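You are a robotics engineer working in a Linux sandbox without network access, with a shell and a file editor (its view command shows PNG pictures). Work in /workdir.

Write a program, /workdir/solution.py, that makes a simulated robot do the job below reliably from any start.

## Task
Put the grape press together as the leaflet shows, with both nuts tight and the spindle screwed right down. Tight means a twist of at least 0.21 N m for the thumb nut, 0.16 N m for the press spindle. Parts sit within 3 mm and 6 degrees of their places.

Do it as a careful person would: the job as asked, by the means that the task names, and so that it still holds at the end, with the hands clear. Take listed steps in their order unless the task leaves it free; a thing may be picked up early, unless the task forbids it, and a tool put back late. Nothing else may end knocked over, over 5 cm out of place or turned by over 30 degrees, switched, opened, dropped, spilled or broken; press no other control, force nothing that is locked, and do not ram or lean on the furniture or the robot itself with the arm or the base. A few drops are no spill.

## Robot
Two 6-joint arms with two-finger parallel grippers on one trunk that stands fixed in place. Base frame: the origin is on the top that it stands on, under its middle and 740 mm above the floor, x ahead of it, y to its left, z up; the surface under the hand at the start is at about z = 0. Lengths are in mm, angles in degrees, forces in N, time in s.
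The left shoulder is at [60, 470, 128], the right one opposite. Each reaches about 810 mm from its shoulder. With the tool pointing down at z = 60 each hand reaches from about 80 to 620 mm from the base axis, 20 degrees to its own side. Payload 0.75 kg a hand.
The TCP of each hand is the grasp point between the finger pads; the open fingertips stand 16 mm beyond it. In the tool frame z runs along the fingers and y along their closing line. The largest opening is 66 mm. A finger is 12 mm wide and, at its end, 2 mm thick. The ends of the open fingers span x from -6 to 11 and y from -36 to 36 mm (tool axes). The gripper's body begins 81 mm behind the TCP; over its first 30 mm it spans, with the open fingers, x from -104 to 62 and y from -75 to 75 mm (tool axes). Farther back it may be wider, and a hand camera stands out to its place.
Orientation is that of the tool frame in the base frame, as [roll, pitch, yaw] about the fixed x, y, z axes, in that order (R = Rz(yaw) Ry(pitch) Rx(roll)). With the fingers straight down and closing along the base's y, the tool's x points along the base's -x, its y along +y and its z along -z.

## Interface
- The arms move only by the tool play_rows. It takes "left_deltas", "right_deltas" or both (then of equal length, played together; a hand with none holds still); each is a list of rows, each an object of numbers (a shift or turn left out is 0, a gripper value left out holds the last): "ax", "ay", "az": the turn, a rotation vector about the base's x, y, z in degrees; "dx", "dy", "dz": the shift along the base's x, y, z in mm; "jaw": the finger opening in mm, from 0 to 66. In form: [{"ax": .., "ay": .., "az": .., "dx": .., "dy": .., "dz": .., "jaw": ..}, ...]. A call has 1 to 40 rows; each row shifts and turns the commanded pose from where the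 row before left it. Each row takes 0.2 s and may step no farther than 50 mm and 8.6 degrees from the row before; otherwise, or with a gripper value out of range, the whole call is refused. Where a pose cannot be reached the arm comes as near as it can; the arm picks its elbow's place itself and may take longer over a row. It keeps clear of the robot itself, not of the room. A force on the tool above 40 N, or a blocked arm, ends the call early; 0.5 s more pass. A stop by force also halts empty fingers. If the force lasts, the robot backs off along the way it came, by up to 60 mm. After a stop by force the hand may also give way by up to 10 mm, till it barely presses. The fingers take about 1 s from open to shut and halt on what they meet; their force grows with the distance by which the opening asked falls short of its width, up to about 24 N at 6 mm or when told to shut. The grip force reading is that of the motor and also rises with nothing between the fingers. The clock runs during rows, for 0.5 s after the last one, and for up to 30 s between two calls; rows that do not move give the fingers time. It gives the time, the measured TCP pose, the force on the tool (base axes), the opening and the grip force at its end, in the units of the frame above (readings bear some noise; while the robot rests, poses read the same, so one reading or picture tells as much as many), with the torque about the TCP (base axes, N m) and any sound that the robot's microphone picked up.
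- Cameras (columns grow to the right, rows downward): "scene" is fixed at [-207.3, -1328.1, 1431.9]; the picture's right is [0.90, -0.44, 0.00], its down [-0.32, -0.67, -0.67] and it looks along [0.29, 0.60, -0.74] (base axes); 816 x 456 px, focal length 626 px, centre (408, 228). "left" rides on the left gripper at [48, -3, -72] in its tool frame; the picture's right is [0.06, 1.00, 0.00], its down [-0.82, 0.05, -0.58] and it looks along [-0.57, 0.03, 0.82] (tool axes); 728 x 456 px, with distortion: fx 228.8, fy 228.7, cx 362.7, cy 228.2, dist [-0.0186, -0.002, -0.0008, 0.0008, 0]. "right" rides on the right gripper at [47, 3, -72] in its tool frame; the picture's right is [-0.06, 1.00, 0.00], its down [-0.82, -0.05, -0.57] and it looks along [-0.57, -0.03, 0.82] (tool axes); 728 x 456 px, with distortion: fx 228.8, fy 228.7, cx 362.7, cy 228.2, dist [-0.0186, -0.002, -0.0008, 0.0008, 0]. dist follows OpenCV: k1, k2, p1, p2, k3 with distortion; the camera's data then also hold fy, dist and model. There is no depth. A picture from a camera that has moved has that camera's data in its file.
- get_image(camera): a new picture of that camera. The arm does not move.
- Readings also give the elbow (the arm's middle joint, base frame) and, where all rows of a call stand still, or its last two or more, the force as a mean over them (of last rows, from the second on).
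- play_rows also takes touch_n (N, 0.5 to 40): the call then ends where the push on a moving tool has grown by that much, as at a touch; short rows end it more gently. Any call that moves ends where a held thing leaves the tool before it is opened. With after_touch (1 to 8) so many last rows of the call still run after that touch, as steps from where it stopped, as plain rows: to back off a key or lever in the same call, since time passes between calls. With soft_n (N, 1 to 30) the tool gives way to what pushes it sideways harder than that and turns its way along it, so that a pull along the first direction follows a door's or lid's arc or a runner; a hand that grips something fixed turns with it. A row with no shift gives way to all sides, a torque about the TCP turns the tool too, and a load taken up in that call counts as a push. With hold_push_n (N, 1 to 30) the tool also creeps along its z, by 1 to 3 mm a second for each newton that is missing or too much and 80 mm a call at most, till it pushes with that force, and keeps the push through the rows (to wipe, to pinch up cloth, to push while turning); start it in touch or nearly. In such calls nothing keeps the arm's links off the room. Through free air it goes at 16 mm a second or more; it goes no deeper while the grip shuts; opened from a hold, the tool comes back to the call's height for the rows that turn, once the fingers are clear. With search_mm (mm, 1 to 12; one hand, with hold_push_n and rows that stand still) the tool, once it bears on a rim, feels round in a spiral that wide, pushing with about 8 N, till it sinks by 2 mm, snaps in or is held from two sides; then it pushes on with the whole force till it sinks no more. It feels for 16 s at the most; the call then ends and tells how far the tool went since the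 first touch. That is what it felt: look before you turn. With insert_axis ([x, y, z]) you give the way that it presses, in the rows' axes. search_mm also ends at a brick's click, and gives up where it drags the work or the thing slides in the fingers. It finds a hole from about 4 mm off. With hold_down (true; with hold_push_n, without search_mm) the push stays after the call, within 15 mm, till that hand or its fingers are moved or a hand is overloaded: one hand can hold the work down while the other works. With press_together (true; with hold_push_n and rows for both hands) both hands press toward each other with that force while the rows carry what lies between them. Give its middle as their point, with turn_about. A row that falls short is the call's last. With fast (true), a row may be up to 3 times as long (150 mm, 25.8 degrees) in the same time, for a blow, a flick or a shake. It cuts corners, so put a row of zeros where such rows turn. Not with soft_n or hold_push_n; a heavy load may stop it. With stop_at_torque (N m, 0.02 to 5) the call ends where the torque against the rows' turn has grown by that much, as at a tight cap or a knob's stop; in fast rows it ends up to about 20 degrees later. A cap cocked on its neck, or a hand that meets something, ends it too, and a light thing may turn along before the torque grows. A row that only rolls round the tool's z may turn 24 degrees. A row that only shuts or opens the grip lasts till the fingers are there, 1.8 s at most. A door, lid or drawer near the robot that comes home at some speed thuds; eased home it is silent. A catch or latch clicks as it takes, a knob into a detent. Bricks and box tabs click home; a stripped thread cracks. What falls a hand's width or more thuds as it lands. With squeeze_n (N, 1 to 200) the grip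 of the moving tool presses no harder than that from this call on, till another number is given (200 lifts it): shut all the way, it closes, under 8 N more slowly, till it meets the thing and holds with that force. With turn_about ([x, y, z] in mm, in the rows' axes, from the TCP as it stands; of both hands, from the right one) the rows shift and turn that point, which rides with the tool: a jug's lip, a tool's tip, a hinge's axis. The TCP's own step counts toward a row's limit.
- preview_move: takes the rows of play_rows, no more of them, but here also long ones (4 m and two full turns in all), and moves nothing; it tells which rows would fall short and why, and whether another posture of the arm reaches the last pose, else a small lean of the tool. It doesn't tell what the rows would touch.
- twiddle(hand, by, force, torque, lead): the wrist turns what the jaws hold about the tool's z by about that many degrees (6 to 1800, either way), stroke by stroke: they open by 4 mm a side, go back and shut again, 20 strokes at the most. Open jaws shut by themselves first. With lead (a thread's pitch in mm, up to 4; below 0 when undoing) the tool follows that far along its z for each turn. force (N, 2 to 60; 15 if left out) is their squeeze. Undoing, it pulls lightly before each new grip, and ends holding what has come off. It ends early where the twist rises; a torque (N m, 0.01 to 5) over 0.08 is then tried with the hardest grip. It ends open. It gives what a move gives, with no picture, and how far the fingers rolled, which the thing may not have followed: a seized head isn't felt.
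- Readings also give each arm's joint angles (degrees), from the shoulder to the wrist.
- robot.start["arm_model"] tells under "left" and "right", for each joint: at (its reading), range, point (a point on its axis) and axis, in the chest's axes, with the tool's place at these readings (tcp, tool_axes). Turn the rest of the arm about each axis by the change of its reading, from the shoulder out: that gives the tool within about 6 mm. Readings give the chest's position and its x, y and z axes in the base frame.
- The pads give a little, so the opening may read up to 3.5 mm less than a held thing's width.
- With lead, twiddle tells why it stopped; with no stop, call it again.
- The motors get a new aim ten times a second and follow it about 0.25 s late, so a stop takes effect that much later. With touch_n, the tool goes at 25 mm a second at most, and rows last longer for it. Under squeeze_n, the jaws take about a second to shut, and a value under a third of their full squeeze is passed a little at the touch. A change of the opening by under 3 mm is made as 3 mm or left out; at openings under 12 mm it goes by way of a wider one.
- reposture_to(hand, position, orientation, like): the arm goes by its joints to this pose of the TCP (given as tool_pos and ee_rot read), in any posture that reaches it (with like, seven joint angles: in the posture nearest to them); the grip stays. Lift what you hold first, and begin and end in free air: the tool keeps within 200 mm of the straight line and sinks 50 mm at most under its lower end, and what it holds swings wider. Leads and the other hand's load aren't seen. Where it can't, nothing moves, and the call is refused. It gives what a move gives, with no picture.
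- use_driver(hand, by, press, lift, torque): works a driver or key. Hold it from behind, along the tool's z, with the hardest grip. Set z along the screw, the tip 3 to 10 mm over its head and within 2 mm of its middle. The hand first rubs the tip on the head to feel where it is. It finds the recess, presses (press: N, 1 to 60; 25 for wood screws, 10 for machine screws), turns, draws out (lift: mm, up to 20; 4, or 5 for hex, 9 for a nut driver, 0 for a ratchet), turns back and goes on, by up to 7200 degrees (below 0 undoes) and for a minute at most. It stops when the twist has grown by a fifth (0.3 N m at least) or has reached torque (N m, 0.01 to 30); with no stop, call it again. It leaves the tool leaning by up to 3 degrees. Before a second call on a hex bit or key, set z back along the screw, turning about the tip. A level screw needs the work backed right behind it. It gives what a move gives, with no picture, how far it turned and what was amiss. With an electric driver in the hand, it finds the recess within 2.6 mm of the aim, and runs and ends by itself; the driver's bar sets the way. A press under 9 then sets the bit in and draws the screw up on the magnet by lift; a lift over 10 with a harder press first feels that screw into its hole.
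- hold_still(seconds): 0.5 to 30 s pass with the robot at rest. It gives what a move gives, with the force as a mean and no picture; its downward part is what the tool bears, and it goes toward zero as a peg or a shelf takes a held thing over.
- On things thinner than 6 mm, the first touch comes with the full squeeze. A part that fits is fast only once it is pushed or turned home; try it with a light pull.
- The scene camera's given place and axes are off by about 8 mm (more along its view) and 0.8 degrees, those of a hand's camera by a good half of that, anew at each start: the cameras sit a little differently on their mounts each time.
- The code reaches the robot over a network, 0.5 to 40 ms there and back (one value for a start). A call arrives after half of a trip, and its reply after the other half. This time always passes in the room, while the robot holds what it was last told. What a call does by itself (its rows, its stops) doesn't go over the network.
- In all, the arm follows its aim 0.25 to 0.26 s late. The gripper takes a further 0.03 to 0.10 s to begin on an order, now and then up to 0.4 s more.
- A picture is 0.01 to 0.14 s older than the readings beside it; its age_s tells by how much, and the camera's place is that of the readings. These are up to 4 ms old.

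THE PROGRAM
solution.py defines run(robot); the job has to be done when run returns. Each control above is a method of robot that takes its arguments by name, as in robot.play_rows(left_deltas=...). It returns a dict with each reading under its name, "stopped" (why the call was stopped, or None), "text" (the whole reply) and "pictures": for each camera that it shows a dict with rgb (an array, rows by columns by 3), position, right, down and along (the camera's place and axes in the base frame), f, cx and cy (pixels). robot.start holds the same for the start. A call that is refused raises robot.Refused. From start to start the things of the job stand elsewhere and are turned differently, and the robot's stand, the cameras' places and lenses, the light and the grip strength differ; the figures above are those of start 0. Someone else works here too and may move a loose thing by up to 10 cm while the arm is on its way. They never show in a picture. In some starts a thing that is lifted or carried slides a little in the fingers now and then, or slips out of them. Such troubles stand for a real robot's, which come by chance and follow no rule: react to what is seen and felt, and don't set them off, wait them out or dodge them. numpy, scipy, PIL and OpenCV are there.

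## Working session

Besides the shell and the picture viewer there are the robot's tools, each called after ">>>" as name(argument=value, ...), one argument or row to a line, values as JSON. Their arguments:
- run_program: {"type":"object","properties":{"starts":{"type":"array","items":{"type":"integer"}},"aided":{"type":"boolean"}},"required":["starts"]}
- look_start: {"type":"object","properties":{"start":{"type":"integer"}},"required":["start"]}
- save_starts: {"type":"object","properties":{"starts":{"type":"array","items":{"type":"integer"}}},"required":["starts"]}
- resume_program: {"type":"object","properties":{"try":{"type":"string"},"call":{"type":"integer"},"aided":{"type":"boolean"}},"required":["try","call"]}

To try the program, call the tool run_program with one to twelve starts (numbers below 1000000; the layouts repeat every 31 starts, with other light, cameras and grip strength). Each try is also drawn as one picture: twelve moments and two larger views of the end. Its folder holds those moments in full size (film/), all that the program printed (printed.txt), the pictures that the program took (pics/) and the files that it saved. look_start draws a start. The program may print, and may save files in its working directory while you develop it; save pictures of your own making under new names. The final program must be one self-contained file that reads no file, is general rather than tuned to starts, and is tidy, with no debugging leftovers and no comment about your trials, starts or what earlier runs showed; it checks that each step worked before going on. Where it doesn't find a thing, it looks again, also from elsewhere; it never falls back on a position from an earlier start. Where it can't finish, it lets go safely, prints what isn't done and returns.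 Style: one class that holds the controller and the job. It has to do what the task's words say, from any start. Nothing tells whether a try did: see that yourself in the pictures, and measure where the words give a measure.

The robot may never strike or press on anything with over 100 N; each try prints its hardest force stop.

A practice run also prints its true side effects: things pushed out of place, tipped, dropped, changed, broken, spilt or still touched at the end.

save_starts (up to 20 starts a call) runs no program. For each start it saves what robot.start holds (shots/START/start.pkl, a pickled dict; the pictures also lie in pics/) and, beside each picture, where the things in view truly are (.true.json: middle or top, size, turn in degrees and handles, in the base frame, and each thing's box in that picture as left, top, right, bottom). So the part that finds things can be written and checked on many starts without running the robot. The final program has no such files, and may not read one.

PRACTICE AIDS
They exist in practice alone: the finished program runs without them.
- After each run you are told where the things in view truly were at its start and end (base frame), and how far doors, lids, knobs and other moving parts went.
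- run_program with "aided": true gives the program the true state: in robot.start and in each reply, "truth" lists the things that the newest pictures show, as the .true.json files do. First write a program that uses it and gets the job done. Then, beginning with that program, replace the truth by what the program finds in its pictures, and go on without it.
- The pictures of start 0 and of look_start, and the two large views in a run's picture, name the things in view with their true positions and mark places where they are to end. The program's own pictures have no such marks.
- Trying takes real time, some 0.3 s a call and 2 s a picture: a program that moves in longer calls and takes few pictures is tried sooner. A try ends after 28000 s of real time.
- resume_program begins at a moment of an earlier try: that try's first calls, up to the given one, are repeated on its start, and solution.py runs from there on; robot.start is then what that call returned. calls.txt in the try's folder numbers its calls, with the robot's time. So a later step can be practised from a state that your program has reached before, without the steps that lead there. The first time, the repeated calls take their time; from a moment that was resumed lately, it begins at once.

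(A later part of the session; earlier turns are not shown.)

```bash
cd /workdir; wc -l src/*.py; ls
```

```text
  179 src/a_geo.py
  115 src/b_shape.py
   94 src/c_parts.py
  218 src/d_see.py
  109 src/e_hand.py
  214 src/f_move.py
  163 src/g_look.py
  286 src/h_handle.py
   93 src/i_job.py
    9 src/s1.py
   24 src/s2.py
   80 src/x_dev.py
   14 src/x_prev.py
   65 src/x_survey.py
 1663 total
__pycache__
dev
pics
runs
shots
solution.py
src
start0
tmp
```

```bash
cd /workdir/src; cat a_geo.py b_shape.py c_parts.py
```

```text
"""Puts the grape press together with two arms, guided by the hand cameras.

Lengths are in mm and angles in degrees. A pose is a 4x4 matrix, in the base frame unless said otherwise.
"""
from contextlib import suppress
from functools import cache
from itertools import product
from types import SimpleNamespace as Record

import cv2
import numpy as np
from scipy.optimize import least_squares, linear_sum_assignment
from scipy.spatial.transform import Rotation


# ---------------------------------------------------------------- poses

def frame(place=(0, 0, 0), turn=(0, 0, 0)):
    pose = np.eye(4)
    pose[:3, :3] = cv2.Rodrigues(np.radians(np.array(turn, float)))[0]
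    pose[:3, 3] = place
    return pose


def shift(x=0.0, y=0.0, z=0.0):
    return frame((x, y, z))


def about(axis, angle):
    """The turn about the x, y or z axis (0, 1, 2); an array of angles gives an array of poses."""
    pose = np.zeros(np.shape(angle) + (4, 4)) + np.eye(4)
    i, j = (axis + 1) % 3, (axis + 2) % 3
    pose[..., i, i] = pose[..., j, j] = np.cos(np.radians(angle))
    pose[..., j, i] = np.sin(np.radians(angle))
    pose[..., i, j] = -pose[..., j, i]
    return pose


def pointing(yaw, lean=0.0):
    """A tool that points down, its camera facing yaw and its fingers swung toward there by lean."""
    return about(2, yaw) @ about(1, 180 - lean)


def inverse(pose):
    return np.linalg.inv(pose)


def carry(pose, points):
    return np.asarray(points, float) @ np.swapaxes(pose[..., :3, :3], -1, -2) + (
        pose[..., None, :3, 3] if np.ndim(points) > 1 else pose[..., :3, 3])


def twist(pose):
    """A pose as its shift and its rotation vector."""
    return np.concatenate([pose[..., :3, 3], Rotation.from_matrix(pose[..., :3, :3]).as_rotvec(degrees=True)], -1)


def between(a, b, share):
    turn = frame(turn=share * twist(inverse(a) @ b)[3:])
    return shift(*(share * (b[:3, 3] - a[:3, 3]))) @ a @ turn


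def level(pose):
    """The pose set down flat on the table."""
    return shift(*pose[:2, 3]) @ about(2, heading(pose[:, 0]))


def heading(vector):
    return np.degrees(np.arctan2(vector[1], vector[0]))


def tilt(pose):
    return np.degrees(np.arccos(np.clip(pose[2, 2], -1, 1)))


def wrapped(angle, period=360):
    return (angle + period / 2) % period - period / 2


def length(vectors):
    return np.linalg.norm(vectors, axis=-1)


def apart(a, b):
    """The level distance between two poses."""
    return length(a[:2, 3] - b[:2, 3])


# ---------------------------------------------------------------- the arm
# Joints: waist, shoulder, elbow, forearm roll, wrist pitch, wrist roll.

SHOULDER = {"left": shift(60, 470, 128), "right": shift(60, -470, 128)}
UPPER_ARM, FOREARM, HAND = shift(60, 0, 300), shift(300), shift(200) @ about(1, 90)
JOINT_LOW = {"left": np.array([-75, -95, 24, -120, 15, -168]), "right": np.array([-110, -95, 24, -120, 15, -168])}
JOINT_HIGH = {"left": np.array([75, 66, 165, 120, 121, 168]), "right": np.array([75, 66, 165, 120, 121, 168])}
JOINT_MIDDLE = np.array([0, 10, 70, 0, 90, 0])
# Friction and weight keep a joint off its aim. These are first guesses at the aim's lead while a joint turns back and on,
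# and what each mm of reach adds to it.
LEAD = np.array([[-0.13, -1.0, -0.7, -0.15, -0.3, -0.2], [0.13, -0.2, -0.1, 0.15, 0.15, 0.2]])
LEAD_PER_MM = np.array([[0, -0.0028, 0, 0, 0, 0], [0, 0, 0, 0, 0, 0]])
SMALLEST_TURN = np.array([0.04, 0.1, 0.06, 0.25, 0.3, 0.25])
# A calibration holds six joint offsets, six joint gains, the shoulder's shift and the camera's twist.
CALIBRATION_SPREAD = np.r_[1.5, 1.5, 1.5, 4, 2, 4, [0.006] * 6, 1.5, 1.5, 1.5, 4, 4, 4, 0.5, 0.5, 0.5]


def links(side, joints):
    """The poses of the elbow, the wrist and the tool."""
    q = np.moveaxis(np.asarray(joints, float), -1, 0)
    elbow = SHOULDER[side] @ about(2, q[0]) @ about(1, q[1]) @ UPPER_ARM @ about(1, q[2] - 90)
    wrist = elbow @ about(0, q[3]) @ FOREARM @ about(1, q[4])
    return elbow, wrist, wrist @ about(0, q[5]) @ HAND


def solve(side, tool):
    """The joint angles of a tool pose; beyond reach they are those of the stretched arm."""
    wrist = inverse(SHOULDER[side]) @ tool @ inverse(HAND)
    x, y, z = wrist[:3, 3]
    out, upper, fore = np.hypot(x, y), length(UPPER_ARM[:3, 3]), FOREARM[0, 3]
    span = np.hypot(out, z)
    rise = np.arctan2(z, out) + np.arccos(np.clip((upper ** 2 + span ** 2 - fore ** 2) / (2 * upper * span), -1, 1))
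    shoulder = heading(UPPER_ARM[[0, 2], 3]) - np.degrees(rise)
    pitch = -heading((out - upper * np.cos(rise), z - upper * np.sin(rise)))
    m = (about(2, heading((x, y))) @ about(1, pitch)).T @ wrist
    return np.array([heading((x, y)), shoulder, pitch - shoulder + 90, heading((-m[2, 0], m[1, 0])),
                     np.degrees(np.arccos(np.clip(m[0, 0], -1, 1))), heading((m[0, 2], m[0, 1]))])


def joint_room(side, joints):
    return np.minimum(joints - JOINT_LOW[side], JOINT_HIGH[side] - joints).min(-1)


def joint_errors(joints, calibration):
    return calibration[:6] + calibration[6:12] * (joints - JOINT_MIDDLE)


def true_links(side, joints, calibration):
    return [shift(*calibration[12:15]) @ pose for pose in links(side, joints + joint_errors(joints, calibration))]


def rows_between(pose, goal):
    """Rows that lead from one commanded pose to another, rounded as the robot does it, and the pose they end in."""
    def step():
        return np.r_[goal[:3, 3] - pose[:3, 3], twist(goal @ inverse(pose))[3:]]

    rows = []
    for parts in range(int(max(length(step().reshape(2, 3)) / (49, 8.5))) + 1, 0, -1):
        row = np.r_[(step()[:3] / parts).round(1), (step()[3:] / parts).round(2)]
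        pose = frame(pose[:3, 3] + row[:3], row[3:]) @ shift(*-pose[:3, 3]) @ pose
        rows.append(dict(zip(("dx", "dy", "dz", "ax", "ay", "az"), row.tolist())))
    return rows, pose


def calibrated(mounts, sightings):
    """The calibration of each arm and the pan's pose that best explain the sightings of the pan and the fingers.

    A sighting is a side, its joints (None for the fingers), the pose in the camera frame and its weights."""
    def unpack(values):
        return {"left": values[:21], "right": values[21:42]}, shift(*values[42:44]) @ about(2, values[44])

    def misses(values):
        calibrations, pan = unpack(values)
        cameras = {side: mounts[side] @ frame(own[15:18], own[18:]) for side, own in calibrations.items()}
        errors = [values[:42] / np.tile(CALIBRATION_SPREAD, 2)]
        for (side, of_pan), (joints, seen, weights) in groups.items():
            pose = cameras[side] @ seen
            if of_pan:
                pose = inverse(pan) @ true_links(side, joints, calibrations[side])[2] @ pose
            error = (weights @ twist(inverse(pose))[..., None])[..., 0]
            errors.append((error / (1 + np.square(error).sum(1, keepdims=True) / 30) ** 0.35).ravel())
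        return np.concatenate(errors)

    groups, start = {}, np.zeros(45)
    for side, joints, seen, weights in sightings:
        groups.setdefault((side, joints is not None), []).append((joints, seen, weights))
        if joints is not None:
            pan = links(side, joints)[2] @ mounts[side] @ seen
            start[42:] = *pan[:2, 3], heading(pan[:, 0])
    groups = {key: [np.array(column) for column in zip(*rows)] for key, rows in groups.items()}
    return unpack(least_squares(misses, start, x_scale=np.r_[np.tile(CALIBRATION_SPREAD, 2), 5, 5, 1], ftol=1e-5).x)


# ---------------------------------------------------------------- solids
# A solid is (pose, half sizes, bore): a box where bore is None, else a drum or tube about its z.

def box(x, y, z, pose=np.eye(4)):
    """A box between the given pairs of coordinates."""
    span = np.array([x, y, z], float)
    return pose @ frame(span.mean(1)), np.ptp(span, axis=1) / 2, None


def drum(radius, z, pose=np.eye(4), bore=0.0):
    return box((-radius, radius), (-radius, radius), z, pose)[:2] + (bore,)


def placed(pose, solids):
    return [(pose @ own, half, bore) for own, half, bore in solids]


def gaps(points, solids, horizon=80.0):
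    """Each point's distance from the nearest solid, up to the horizon; below zero inside one."""
    nearest = np.full(len(points), horizon)
    low, high = points.min(0) - horizon, points.max(0) + horizon
    for pose, half, bore in solids:
        extent = np.abs(pose[:3, :3]) @ half
        if (pose[:3, 3] + extent < low).any() or (pose[:3, 3] - extent > high).any():
            continue
        local = np.abs(pose[:3, :3].T @ (points - pose[:3, 3]).T)
        out = local - half[:, None]
        if bore is not None:
            radius = np.hypot(local[0], local[1])
            out = np.stack([np.maximum(radius - half[0], bore - radius) if bore else radius - half[0], out[2]])
        nearest = np.minimum(nearest, np.sqrt((np.maximum(out, 0) ** 2).sum(0)) + np.minimum(out.max(0), 0))
    return nearest


def hidden(eye, points, solids):
    """Which points a solid hides from the eye."""
    distance = length(eye - points)
    rays = (eye - points) / distance[:, None]
    along, blocked = np.full(len(points), 1.0), np.zeros(len(points), bool)
    for _ in range(18):
        gap = gaps(points + np.minimum(along, distance)[:, None] * rays, solids)
        blocked |= gap < -0.05
        along += np.maximum(gap, 1 + 0.12 * along)
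    return blocked


# ---------------------------------------------------------------- edges
# Edges are rows of a point and the unit tangent there.

def line(a, b, step=2.5):
    a, b = np.array(a, float), np.array(b, float)
    size = length(b - a)
    along = np.linspace(min(1.5 / size, 0.25), 1 - min(1.5 / size, 0.25), int(np.clip(size / step, 3, 30)))
    return np.c_[a + along[:, None] * (b - a), np.tile((b - a) / size, (len(along), 1))]


def circle(radius, z, x=0.0, y=0.0):
    angle = np.linspace(0, 2 * np.pi, int(np.clip(2.5 * radius, 12, 90)), endpoint=False)
    cos, sin = np.cos(angle), np.sin(angle)
    return np.c_[x + radius * cos, y + radius * sin, 0 * cos + z, -sin, cos, 0 * cos]


def rectangle(x, y, z):
    corners = [(x, y, z), (-x, y, z), (-x, -y, z), (x, -y, z)]
    return np.vstack([line(corners[k - 1], corners[k]) for k in range(4)])


def uprights(x, y, z):
    return np.vstack([line((i * x, j * y, z[0]), (i * x, j * y, z[1])) for i, j in product((-1, 1), (-1, 1))])


def moved(pose, edges):
    return np.c_[carry(pose, edges[:, :3]), edges[:, 3:] @ pose[:3, :3].T]


def flanks(solid, eye):
    """The two straight outlines of a drum as the eye sees it."""
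    pose, (radius, _, half), _ = solid
    x, y, _ = carry(inverse(pose), eye)
    spread = np.degrees(np.arccos(min(radius / np.hypot(x, y), 1)))
    side = line((radius, 0, -half), (radius, 0, half))
    return np.vstack([moved(pose @ about(2, heading((x, y)) + turn), side) for turn in (-spread, spread)])


def outline(centre, radius, eye):
    """A ball as the eye sees it."""
    x, y, z = eye - centre
    return moved(shift(*centre) @ about(2, heading((x, y))) @ about(1, heading((z, np.hypot(x, y)))), circle(radius, 0))


# ---------------------------------------------------------------- shapes

def shape(solids, edges, drums=(), balls=(), period=0, patch=None):
    """A thing's solids and what shows of it: sharp edges, the flanks of drums and the outlines of balls.

    It looks the same after a turn by period about its z (0: by any). The patch is a tint, a height and the
    flat figure by which it is found on the table."""
    return Record(solids=list(solids), edges=np.vstack(edges), drums=list(drums), balls=list(balls), period=period,
                  patch=patch)


def joined(members):
    """Several shapes, each given with its pose, as one."""
    return shape([solid for own, pose in members for solid in placed(pose, own.solids)],
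                 [moved(pose, own.edges) for own, pose in members],
                 [solid for own, pose in members for solid in placed(pose, own.drums)],
                 [(carry(pose, centre), radius) for own, pose in members for centre, radius in own.balls])


def visible_edges(own, eye):
    edges = np.vstack([own.edges] + [flanks(solid, eye) for solid in own.drums]
                      + [outline(centre, radius, eye) for centre, radius in own.balls])
    return edges[~hidden(eye, edges[:, :3], own.solids)]


# ---------------------------------------------------------------- the parts
# Each part's origin is the middle of its underside, as it stands in the press.

FLOOR, RING_TOP, POST_TOP, STUD_TOP, POCKET_RADIUS, POST_RADIUS = 24.0, 38.0, 156.0, 188.0, 70.45, 115.0
FLAT = (-20, 20)


def pan_shape():
    tangent = np.tan(np.radians(15))
    pocket = np.vstack([line((57.8, -57.8 * tangent, RING_TOP), (57.8, 57.8 * tangent, RING_TOP), 6),
                        line((82.15, -82.15 * tangent, RING_TOP), (82.15, 82.15 * tangent, RING_TOP), 8),
                        moved(shift(POCKET_RADIUS), rectangle(6.4, 14.3, RING_TOP))[::2]])
    rim = np.vstack([circle(95.3, RING_TOP), circle(100.4, RING_TOP)])
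    edges = [moved(about(2, 30 * k), pocket) for k in range(12)]
    edges.append(rim[(np.abs(rim[:, 1]) > 18) & ((np.abs(rim[:, 0]) > 20) | (rim[:, 1] > 0))])
    solids = [drum(83.6, (0, RING_TOP), bore=58.3), drum(100.5, (0, RING_TOP), bore=95.3), drum(100, (0, FLOOR)),
              box((-17.4, 17.4), (-121, -100), (10, RING_TOP))]
    posts = []
    for side in (-1, 1):
        post = shift(side * POST_RADIUS)
        edges += [line((side * 17.4, -101, RING_TOP), (side * 17.4, -121, RING_TOP)),
                  moved(post, rectangle(16, 15.7, RING_TOP - 1.8))]
        solids.append(box((-16, 16), (-15.6, 15.6), (0, RING_TOP - 1.9), post))
        posts += [drum(7.5, (RING_TOP, POST_TOP), post), drum(4, (POST_TOP, STUD_TOP), post)]
    patch = [drum(101, FLAT), box((-131, 131), (-15, 15), FLAT), box((-17, 17), (-121, 0), FLAT)]
    return shape(solids + posts, edges, posts, period=360, patch=("red", RING_TOP, patch))


def turned_shape(steps, tint, bore=None):
    """A stack of drums, each given by its radius and the height of its top."""
    tops = [0] + [top for _, top in steps]
    drums = [drum(radius, (tops[k], top)) for k, (radius, top) in enumerate(steps)]
    edges = [circle(radius, z) for k, (radius, top) in enumerate(steps) for z in (tops[k], top)]
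    edges += [circle(bore, tops[-1])] if bore else []
    return shape(drums, edges, drums, patch=(tint, tops[1], [drum(steps[0][0], FLAT)]))


def brick_shape(x, y, height, period, tint, more=()):
    return shape([box((-x, x), (-y, y), (0, height))],
                 [rectangle(x, y, height), rectangle(x, y, 0), uprights(x, y, (0, height)), *more],
                 period=period, patch=(tint, height, [box((-x, x), (-y, y), FLAT)]))


def beam_shape():
    beam = brick_shape(131.5, 15.5, 20, 180, "red", [circle(14, 28), circle(6.2, 28)]
                       + [circle(4.5, 20, side * POST_RADIUS) for side in (-1, 1)])
    beam.drums = [drum(14, (20, 28))]
    beam.solids += beam.drums
    return beam


def spindle_shape():
    bar = shift(z=BAR_HEIGHT) @ about(0, 90)
    drums = [drum(4.4, (1, 23)), drum(5.2, (25, 53)), drum(13.2, (53, 83)), drum(4.4, (-41, 41), bar)]
    knobs = [drum(6.5, (side * 42, side * 54), bar) for side in (-1, 1)]
    return shape(drums + knobs, [circle(13.2, 53), circle(13.2, 83), circle(3.4, 0)], drums,
                 [((0, side * 48.4, BAR_HEIGHT), 7.5) for side in (-1, 1)], 180)


def at_rest(own, rest, period, patch):
    """A shape as it lies on the table; rest is its pose there."""
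    lying = joined([(own, rest)])
    lying.period, lying.patch = period, patch
    return lying


BAR_HEIGHT = 72.0
PAN, BEAM, SPINDLE = pan_shape(), beam_shape(), spindle_shape()
DRAIN = turned_shape([(56.5, 12), (8.4, 33.3)], "warm")
PLATE = turned_shape([(62.5, 12), (16.9, 82), (12, 85)], "warm")
NUT = turned_shape([(15.4, 12)], "warm", 4.1)
HOOP = shape([drum(84, (0, 18), bore=80), drum(84, (14, 18), bore=65.2)], [circle(84, 18), circle(65.2, 18), circle(84, 0)],
             period=30, patch=("dark", 18, [drum(84, FLAT, bore=65)]))
STAVE = shape([box((-14, 14), (-6, 6), (2.3, 87.7)), box((-12.55, 12.55), (-4.55, 4.55), (0, 90))],
              [rectangle(12.55, 4.55, 90), rectangle(14, 6, 87.7), rectangle(14, 6, 2.3), uprights(14, 6, (2.3, 87.7))],
              period=180)
RACK = brick_shape(72, 45, 25.5, 180, "warm")
SLOTS = [shift(x, y, 6) for x, y in product((-46, 0, 46), (-27, 27))]
FULL_RACK = at_rest(joined([(RACK, np.eye(4))] + [(STAVE, slot) for slot in SLOTS]), np.eye(4), 180, RACK.patch)
BLOCK = brick_shape(29.7, 29.7, 59.5, 90, "warm", [circle(7.2, 59.5)])
SPINDLE_REST = shift(z=13.2) @ about(1, 90) @ shift(z=-BAR_HEIGHT)
LYING_SPINDLE = at_rest(SPINDLE, SPINDLE_REST, 360, ("dark", 13, [drum(7.5, FLAT, shift(0, y)) for y in (-48.4, 48.4)]))
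SHEET = shift(z=1) @ about(1, -60) @ shift(150.5)
LEAFLET = shape([box((-150, 150), (-211, 211), (-20, 0), SHEET)], [moved(SHEET, rectangle(150.5, 211.5, 0))], period=50,
                patch=("pale", 12, [box((7, 40), (-211, 211), FLAT)]))


def finger_shape(gap):
    """The outlines of the fingertips, in the tool frame."""
    outlines = (((-0.4, 0, 16), (9.1, 0, 16)), ((9.1, 2.3, 16), (14.6, 12, -9.1)), ((-0.4, 0, 16), (-17.2, 4.8, -28.5)))
    return shape([], [line(*(np.add(ends, (0, gap / 2 - 0.1, 0)) * (1, side, 1)), 1.5)
                      for ends in outlines for side in (-1, 1)])
```

```bash
cd /workdir/src; cat d_see.py e_hand.py
```

```text
# ---------------------------------------------------------------- pictures

def finger_shadow(gap):
    """Sets of points in the tool frame whose hulls cover the fingers and their carriages in the hand camera's picture."""
    blade = [(9.5, -1, 18), (-8, -1, 18), (9.5, 4, 18), (16, 14, -9), (23, 25, -33), (-30, 2, -45), (-30, 5, -80), (0, 7, -66)]
    carriage = [(27, 12, -42), (27, 200, -42), (-20, 200, -80), (-30, 5, -80)]
    return [np.add(points, (0, gap / 2, 0)) * (1, side, 1) for points in (blade, carriage) for side in (-1, 1)]


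def make_view(picture, camera, tool, gap):
    view = Record(pose=camera, eye=camera[:3, 3], image=cv2.GaussianBlur(picture["rgb"].astype(np.float32), (0, 0), 0.6),
                  focal=np.array([picture["f"], picture.get("fy", picture["f"])]),
                  centre=np.array([picture["cx"], picture["cy"]]), lens=picture.get("dist", np.zeros(5)))
    cover = np.zeros(view.image.shape[:2], np.uint8)
    for finger in finger_shadow(gap):
        local = carry(inverse(camera) @ tool, finger)
        pixels = local[:, :2] / np.maximum(local[:, 2:], 2) * view.focal + view.centre
        cv2.fillConvexPoly(cover, cv2.convexHull(pixels.astype(np.int32)), 1)
    cover[[0, -1]] = cover[:, [0, -1]] = 1
    view.free = cv2.dilate(cover, np.ones((5, 5), np.uint8)) == 0
    return view


def project(view, points):
    local = (points - view.eye) @ view.pose[:3, :3]
    x, y = np.clip(np.moveaxis(local[..., :2] / np.maximum(local[..., 2:], 1e-3), -1, 0), -2.4, 2.4)
    k1, k2, p1, p2 = view.lens[:4]
    square = x * x + y * y
    radial = 1 + k1 * square + k2 * square ** 2
    return view.centre + view.focal * np.stack([x * radial + 2 * p1 * x * y + p2 * (square + 2 * x * x),
                                                y * radial + 2 * p2 * x * y + p1 * (square + 2 * y * y)], -1)


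def sample(image, pixels, smooth=cv2.INTER_LINEAR):
    return cv2.remap(image, pixels.astype(np.float32), None, smooth, borderMode=cv2.BORDER_REPLICATE)


def in_sight(view, pixels):
    column, row = np.moveaxis(np.clip(pixels.round(), 0, np.array(view.free.shape[::-1]) - 1).astype(int), -1, 0)
    return view.free[row, column]


def seek_edges(view, edges, radius):
    """Looks across each edge for a step in colour; gives its pixel, the direction of search and whether it is real."""
    pixels = project(view, edges[:, :3])
    along = project(view, edges[:, :3] + 0.2 * edges[:, 3:]) - pixels
    along /= length(along)[:, None] + 1e-9
    across = along[:, ::-1] * (-1, 1)
    steps = np.arange(-radius - 1, radius + 1.1, 0.5)
    track = pixels[:, None] + steps[:, None] * across[:, None]
    colour = sum(sample(view.image, track + k * along[:, None], cv2.INTER_CUBIC) for k in (-1, 0, 1)) / 3
    slope = length(colour[:, 2:] - colour[:, :-2]) / np.sqrt(colour[:, 1:-1].mean(2).clip(0) / 100 + 0.2)
    before, middle, after = slope[:, :-2], slope[:, 1:-1], slope[:, 2:]
    appeal = np.sqrt(middle) * ((middle >= before) & (middle > after)) * np.exp(-(steps[2:-2] / radius) ** 2)
    best = np.arange(len(edges)), appeal.argmax(1)
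    curve = np.minimum(before - 2 * middle + after, -1e-6)[best]
    found = pixels + (steps[2:-2][best[1]] + np.clip(0.25 * (before - after)[best] / curve, -0.5, 0.5))[:, None] * across
    return found, across, (appeal[best] > 0) & (middle[best] > 4) & in_sight(view, found)


def fit(view, own, guess, spread, others=(), start=None, radii=(7, 5, 3.5, 2.5, 2)):
    """Lays a shape's edges on the picture. spread is the doubt in the guess, as a twist in the shape's frame."""
    pose, stiffness = guess if start is None else start, np.diag(1 / np.square(spread))
    nudges = np.array([frame(step[:3], step[3:]) for step in np.eye(7, 6, -1) * 0.01])
    for radius in radii:
        if radius in (radii[0], radii[-2]):
            whole = visible_edges(own, carry(inverse(pose), view.eye))
            edges = whole[in_sight(view, project(view, carry(pose, whole[:, :3])))]
            if len(edges) and len(others):
                edges = edges[~hidden(view.eye, carry(pose, edges[:, :3]), others)]
            if len(edges) < 10:
                return NO_FIT
        found, across, real = seek_edges(view, moved(pose, edges), radius)
        scale = max(0.45, radius / 5)
        for _ in range(3):
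            misses = ((project(view, carry(pose @ nudges, edges[:, :3])) - found) * across).sum(-1)
            miss, slopes = misses[0], (misses[1:] - misses[0]) / 0.01
            weighted = slopes * real / (scale ** 2 + miss ** 2) * min(0.5, 100 / len(edges))
            information = weighted @ slopes.T
            step = -np.linalg.solve(information + stiffness, weighted @ miss + stiffness @ twist(inverse(guess) @ pose))
            pose = pose @ frame(step[:3], step[3:])
    return Record(pose=pose, match=np.mean(real * np.exp(-(miss / 0.8) ** 2)), share=len(edges) / len(whole),
                  information=information, frame=pose, doubt=np.linalg.inv(information + stiffness))


NO_FIT = Record(pose=None, match=0.0, share=0.0)
LOOSE = (40, 40, 30, 6, 6, 10)
PLAN_STEP = 3.0
PLAN = np.stack(np.meshgrid(np.arange(-110, 780, PLAN_STEP), np.arange(-780, 700, PLAN_STEP), indexing="ij"), -1)


def covered(view, solids):
    """The pixels in which the solids show."""
    cover = np.zeros(view.free.shape, np.uint8)
    for pose, half, bore in solids:
        rim = circle(1, 1)[:, :3] if bore is not None else np.array(list(product((-1, 1), (-1, 1), (1,))))
        corners = np.vstack([rim, -rim]) * (half + 2)
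        points = carry(pose, (corners + np.linspace(0, 1, 5)[:, None, None, None] * (corners[:, None] - corners)).reshape(-1, 3))
        points = points[(points - view.eye) @ view.pose[:3, 2] > 0.35 * length(points - view.eye)]
        if len(points):
            cv2.fillConvexPoly(cover, cv2.convexHull(project(view, points).astype(np.int32)), 1)
    return cover > 0


def grain(image):
    """The slope of a picture as complex numbers of doubled angle, so that an edge reads alike from both sides."""
    slope = np.atleast_3d(cv2.Sobel(image, -1, 1, 0) + 1j * cv2.Sobel(image, -1, 0, 1)) / 8
    return (slope ** 2).sum(2)


def plan_view(view, height, others):
    """The picture laid on a level plane: each spot's tints and grain, and whether it is seen."""
    pixels = project(view, np.dstack([PLAN, np.full(PLAN.shape[:2], height)]))
    seen = in_sight(view, pixels) & (length(PLAN - view.eye[:2]) < 1.7 * (view.eye[2] - height))
    if seen.sum() < 200:
        return None
    rows, columns = (np.flatnonzero(seen.any(axis)) for axis in (1, 0))
    window = slice(rows[0], rows[-1] + 1), slice(columns[0], columns[-1] + 1)
    pixels, seen = pixels[window], seen[window]
    colour = sample(view.image, pixels) + 4
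    tints = colour[seen] / colour[seen].mean(1, keepdims=True)
    colour /= np.median(tints[np.ptp(tints, axis=1) <= np.median(np.ptp(tints, axis=1))], axis=0)
    red, green, blue = np.moveaxis(colour, -1, 0)
    reddish = np.clip((1 - green / red - 0.42) / 0.12, 0, 1)
    coloured = np.clip((1 - blue / red - 0.11) / 0.1, 0, 1)
    ground = cv2.morphologyEx(cv2.blur(red * seen, (3, 3)), cv2.MORPH_CLOSE, np.ones((17, 17), np.uint8)) + 1
    slope = grain(np.log(colour))
    return dict(spots=PLAN[window], seen=seen * (1 - sample(covered(view, others).astype(np.float32), pixels)),
                red=reddish, warm=coloured * (1 - reddish), coloured=coloured, grain=slope / (np.abs(slope) + 0.003),
                dark=np.clip((1 - red / ground - 0.12) / 0.4, 0, 1) * (1 - coloured),
                pale=np.clip((red / np.median(red[seen]) - 1.15) / 0.2, 0, 1) * (1 - coloured))


def likely_places(view, own, count, others=()):
    """Poses on the table at which the shape's patch of colour and its outline best match the picture."""
    tint, height, patch = own.patch
    plan = plan_view(view, height, others)
    if plan is None:
        return []

    def mean(layer, weights, total=None):
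        weights = (weights / (total or weights.sum())).astype(np.float32)
        return cv2.filter2D((layer * plan["seen"]).astype(np.float32), -1, weights, borderType=cv2.BORDER_CONSTANT)

    reach = int(max(length(pose[:2, 3]) + length(half[:2]) for pose, half, _ in patch) / PLAN_STEP) + 8
    grid = np.mgrid[-reach:reach + 1, -reach:reach + 1, 0:1].reshape(3, -1).T * PLAN_STEP
    yaws = np.arange(-own.period / 2, own.period / 2, 180 / reach) if own.period else [0.0]
    scores = []
    for yaw in yaws:
        figure, body = (gaps(carry(shift(z=z) @ about(2, -yaw), grid), solids).reshape(2 * reach + 1, -1)
                        for z, solids in ((0, patch), (height - 2, own.solids)))
        inner, outer, rim = figure < -1, (figure > 3) & (figure < 13), grain(np.clip(0.5 - body / PLAN_STEP, 0, 1))
        seen = mean(1, inner)
        score = mean(plan[tint], inner) - 0.5 * mean(plan[tint if tint in ("dark", "pale") else "coloured"], outer)
        score += sum(mean(part(plan["grain"]), part(rim), np.abs(rim).sum()) for part in (np.real, np.imag))
        scores.append(score / np.maximum(seen, 0.8) * (seen > 0.4) * (mean(plan[tint], inner) > 0.3))
    scores, places = np.array(scores), []
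    while len(places) < count and scores.max() > 0.7:
        turn, row, column = np.unravel_index(scores.argmax(), scores.shape)
        spot = plan["spots"][row, column]
        places.append(shift(*spot) @ about(2, yaws[turn]))
        alike = np.abs(wrapped(np.subtract(yaws, yaws[turn]), own.period or 360)) < 40
        scores[alike[:, None, None] & (length(plan["spots"] - spot) < 20)] = 0
    return places


def best_fit(view, own, guess, spread, tries, others=(), pivot=np.eye(4), enough=0.72):
    """Fits from the guess and from poses scattered round it; gives the best match.

    spread is a twist in the frame pivot, which is given in the shape's frame."""
    own, guess = joined([(own, inverse(pivot))]), guess @ pivot
    random, best = np.random.default_rng(0), NO_FIT
    for attempt in range(tries):
        offset = random.normal(size=6) * np.minimum(spread, (5, 5, 5, 3, 3, 3)) * min(attempt / 3, 1)
        result = fit(view, own, guess, spread, others, start=guess @ frame(offset[:3], offset[3:]))
        best = max(best, result, key=merit)
        if best.match > enough:
            break
    if best is not NO_FIT:
        best.pose = best.pose @ inverse(pivot)
    return best


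def merit(result):
    return result.match * min(result.share / 0.5, 1)


def doubt_at(pose, result):
    """The covariance of a fit, as that of a twist in the frame of this pose."""
    relative = inverse(pose) @ result.frame
    levers = np.array([twist(relative @ frame(step[:3], step[3:]) @ inverse(relative)) for step in 0.01 * np.eye(6)]) / 0.01
    return levers.T @ result.doubt @ levers + np.diag(np.square([0.1] * 3 + [0.05] * 3))


def fused(part, base, part_again, base_again):
    """The poses of a part and its base from one view, bettered by how the two stand to each other in a second view."""
    news = twist(inverse(part.pose) @ base.pose @ inverse(base_again.pose) @ part_again.pose)
    doubts = [doubt_at(part.pose, part), doubt_at(part.pose, base)]
    weighed = np.linalg.solve(sum(doubts) + doubt_at(part_again.pose, part_again) + doubt_at(part_again.pose, base_again), news)
    own, other = (part.pose @ frame(step[:3], step[3:]) for step in (doubts[0] @ weighed, -doubts[1] @ weighed))
    return own, other @ inverse(part.pose) @ base.pose


def right_way_round(views, pan):
    """The pan's ring looks alike after each twelfth of a turn; this gives the turn that also suits its posts and spout."""
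    results = [[fit(view, PAN, pan @ about(2, turn), (3, 3, 3, 1, 1, 1), radii=(4, 2.5, 2)) for turn in range(0, 360, 30)]
               for view in views]
    return 30 * np.sum([[(result.match - 0.45) * result.share for result in row] for row in results], axis=0).argmax()


def sighting(view, result):
    """A fit as the thing's pose in the camera frame, with the matrix that weighs a miss of it."""
    seen = inverse(view.pose) @ result.pose
    wobble = np.array([twist(inverse(seen) @ frame(w[:3], w[3:]) @ seen) for w in np.diag([0.5] * 3 + [0.1] * 3)])
    doubt = np.linalg.inv(result.information + 1e-4 * np.eye(6)) + wobble.T @ wobble
    return seen, np.linalg.cholesky(np.linalg.inv(doubt)).T


# ---------------------------------------------------------------- the hand and its grasps
# Balls are rows of a centre and a radius.

PAD = np.array([3.5, 0, 10])   # the middle of the pads in the tool frame
WIDE = 66.0
FINGER_SECTIONS = np.array([(-70, -22, 22, 9, 28), (-45, -30, 28, 6, 25), (-20, -15, 17, 3, 16), (0, -7, 12.5, 1, 8),
                            (16, -2, 9.5, 0, 2.2)])   # at each z: from x, to x, from y, to y
BODY = np.array([(x, y, -92, 13) for x in (-17, 17) for y in range(-68, 69, 17)]
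                + [(x, y, -104, 21) for x in (-50, -72, -94) for y in (-12, 12)]
                + [(52, 0, -86, 17), (62, 0, -108, 24), (-45, 0, -135, 32), (0, 0, -135, 45), (0, 0, -190, 42)], float)
FOREARM_BALLS = np.array([(x, 0, 0, 36) for x in range(0, 300, 40)], float)
ROBOT = [drum(52, (0, 900))] + [solid for side in (-1, 1) for solid in (
    drum(108, (0, 25), shift(60, side * 470)), drum(68, (0, 165), shift(60, side * 470)))]


@cache
def hand_balls(gap):
    """The hand, with a margin that grows toward the wrist."""
    balls = []
    for z in (16, 10, 3, -5, -14, -24, -35, -46, -58, -70):
        x0, x1, y0, y1 = (np.interp(z, FINGER_SECTIONS[:, 0], column) for column in FINGER_SECTIONS.T[1:])
        balls += [(x, side * (gap / 2 + y), z, 0)
                  for x, y, side in product(np.linspace(x0, x1, 2 + int((x1 - x0) / 14)), (y0, y1), (-1, 1))]
    balls = np.vstack([balls, BODY])
    balls[:, 3] += np.clip(-0.05 * balls[:, 2], 0, 5)
    return balls


def hand_solids(gap):
    return [box((-115, 75), (-82, 82), (-190, -75))] + [
        box((x0, x1), (-gap / 2 - y, gap / 2 + y), z) for x0, x1, y, z in ((-30, 28, 28, (-75, -20)), (-15, 17, 16, (-20, 0)),
                                                                          (-7, 13, 8, (0, 16)))]


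def skin(solids):
    """Balls of no radius along the solids' outer lines."""
    balls = []
    for pose, (x, y, z), bore in solids:
        edges = [circle(x, height)[::2] for height in np.linspace(-z, z, 2 + int(z / 7))] if bore is not None else [
            rectangle(x, y, -z)[::2], rectangle(x, y, z)[::2], uprights(x, y, (-z, z))[::4]]
        balls.append(carry(pose, np.vstack(edges)[:, :3]))
    return np.pad(np.vstack(balls), ((0, 0), (0, 1)))


def room(poses, balls, solids, table=True):
    """For each pose, how far the balls that ride on it are from the solids and from the table."""
    points = carry(poses, balls[:, :3])
    nearest = gaps(points.reshape(-1, 3), solids).reshape(points.shape[:-1])
    return ((np.minimum(nearest, points[..., 2]) if table else nearest) - balls[:, 3]).min(-1)


def grasp(point, width, yaw=0, lean=0, roll=0, cost=0.0):
    """The pads' middle at a point of a part, with the hand leaning about the closing line and rolled across it."""
    return Record(pose=shift(*point) @ pointing(yaw, lean) @ about(0, roll) @ shift(*-PAD), width=width, lean=lean,
                  cost=cost + abs(lean) / 20 + (lean < 0) * 0.3)


def leaning(x, y, tips, width, leans, yaw=0, cost=0.0):
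    """Grasps whose fingertips reach down to the height tips."""
    return [grasp((x, y, tips + 6 * (np.cos(np.radians(lean)) + np.sin(np.radians(abs(lean))))), width, yaw, lean, cost=cost)
            for lean in leans]


LEANS = (0, 10, 20, 30, 42, -12, -24, -36, -46)
STAVE.grasps = (leaning(0, 0, 71, 12, LEANS[:8]) + leaning(0, 0, 78, 12, (0, 10), cost=1.5)
                + leaning(0, 0, 73, 28, LEANS[:8], 90, cost=1.0))
DRAIN.grasps = leaning(0, 0, 16, 17, LEANS)
PLATE.grasps = leaning(0, 0, 60, 34, LEANS)
HOOP.grasps = leaning(0, 74.6, 9.5, 19, LEANS) + leaning(0, -74.6, 9.5, 19, LEANS)
BEAM.grasps = leaning(0, 0, 4, 31, LEANS)
NUT.grasps = leaning(0, 0, 2.5, 31, LEANS) + leaning(0, 0, 2.5, 31, (3, 6), cost=3)
SPINDLE.grasps = [grasp((0, -26, BAR_HEIGHT), 9, yaw, lean, roll, cost=(yaw < 0) * 0.7)
                  for yaw, lean, roll in product((90, -90), (0, 20, -20), (-115, -90, -66, -52, 52, 66, 90, 115))]
BAR_GRASP = grasp((0, 0, BAR_HEIGHT - 2), 26, 90)


def alike(own, pose):
    """The poses in which a shape looks just as it does in this one."""
    return pose @ about(2, np.arange(0, 360, own.period or 15))


def camera_on(target, distance, turn):
    """The tool pose with this turn from which the camera sees the target well above the fingers."""
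    return shift(*(target - carry(turn, np.array([48, 0, -72]) + distance * np.array([-0.12, 0, 1])))) @ turn


def target(base, seat, depth, steepest=90):
    """A place for a part: its seat on a base (None: the table), how deep it enters and how far the hand may lean."""
    return Record(base=base, seat=seat, depth=depth, steepest=steepest)


def seat_of(place):
    return place.seat if place.base is None else place.base.pose @ place.seat


# Views of the pan for the calibration: swing, lean and roll of the hand, and the camera's distance.
PAN_VIEWS = ((0, 15, 0, 330), (-40, 25, 60, 330), (0, 15, 120, 310), (0, 35, 0, 360), (40, 25, -60, 330), (0, 15, -120, 310),
             (0, 0, -20, 290), (60, 25, 0, 340), (-60, 25, 20, 340), (0, 10, 75, 300), (0, 10, -75, 300), (0, 25, 0, 420))


class Setback(Exception):
    """A step went wrong; it may be tried again."""


STOCK = (("right", "rack", FULL_RACK), ("right", "pressing plate", PLATE), ("right", "drain board", DRAIN),
         ("right", "block", BLOCK), ("right", "spindle", LYING_SPINDLE), ("left", "rack", FULL_RACK), ("left", "hoop", HOOP),
         ("left", "beam", BEAM), ("left", "thumb nut", NUT), ("left", "thumb nut", NUT))
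```

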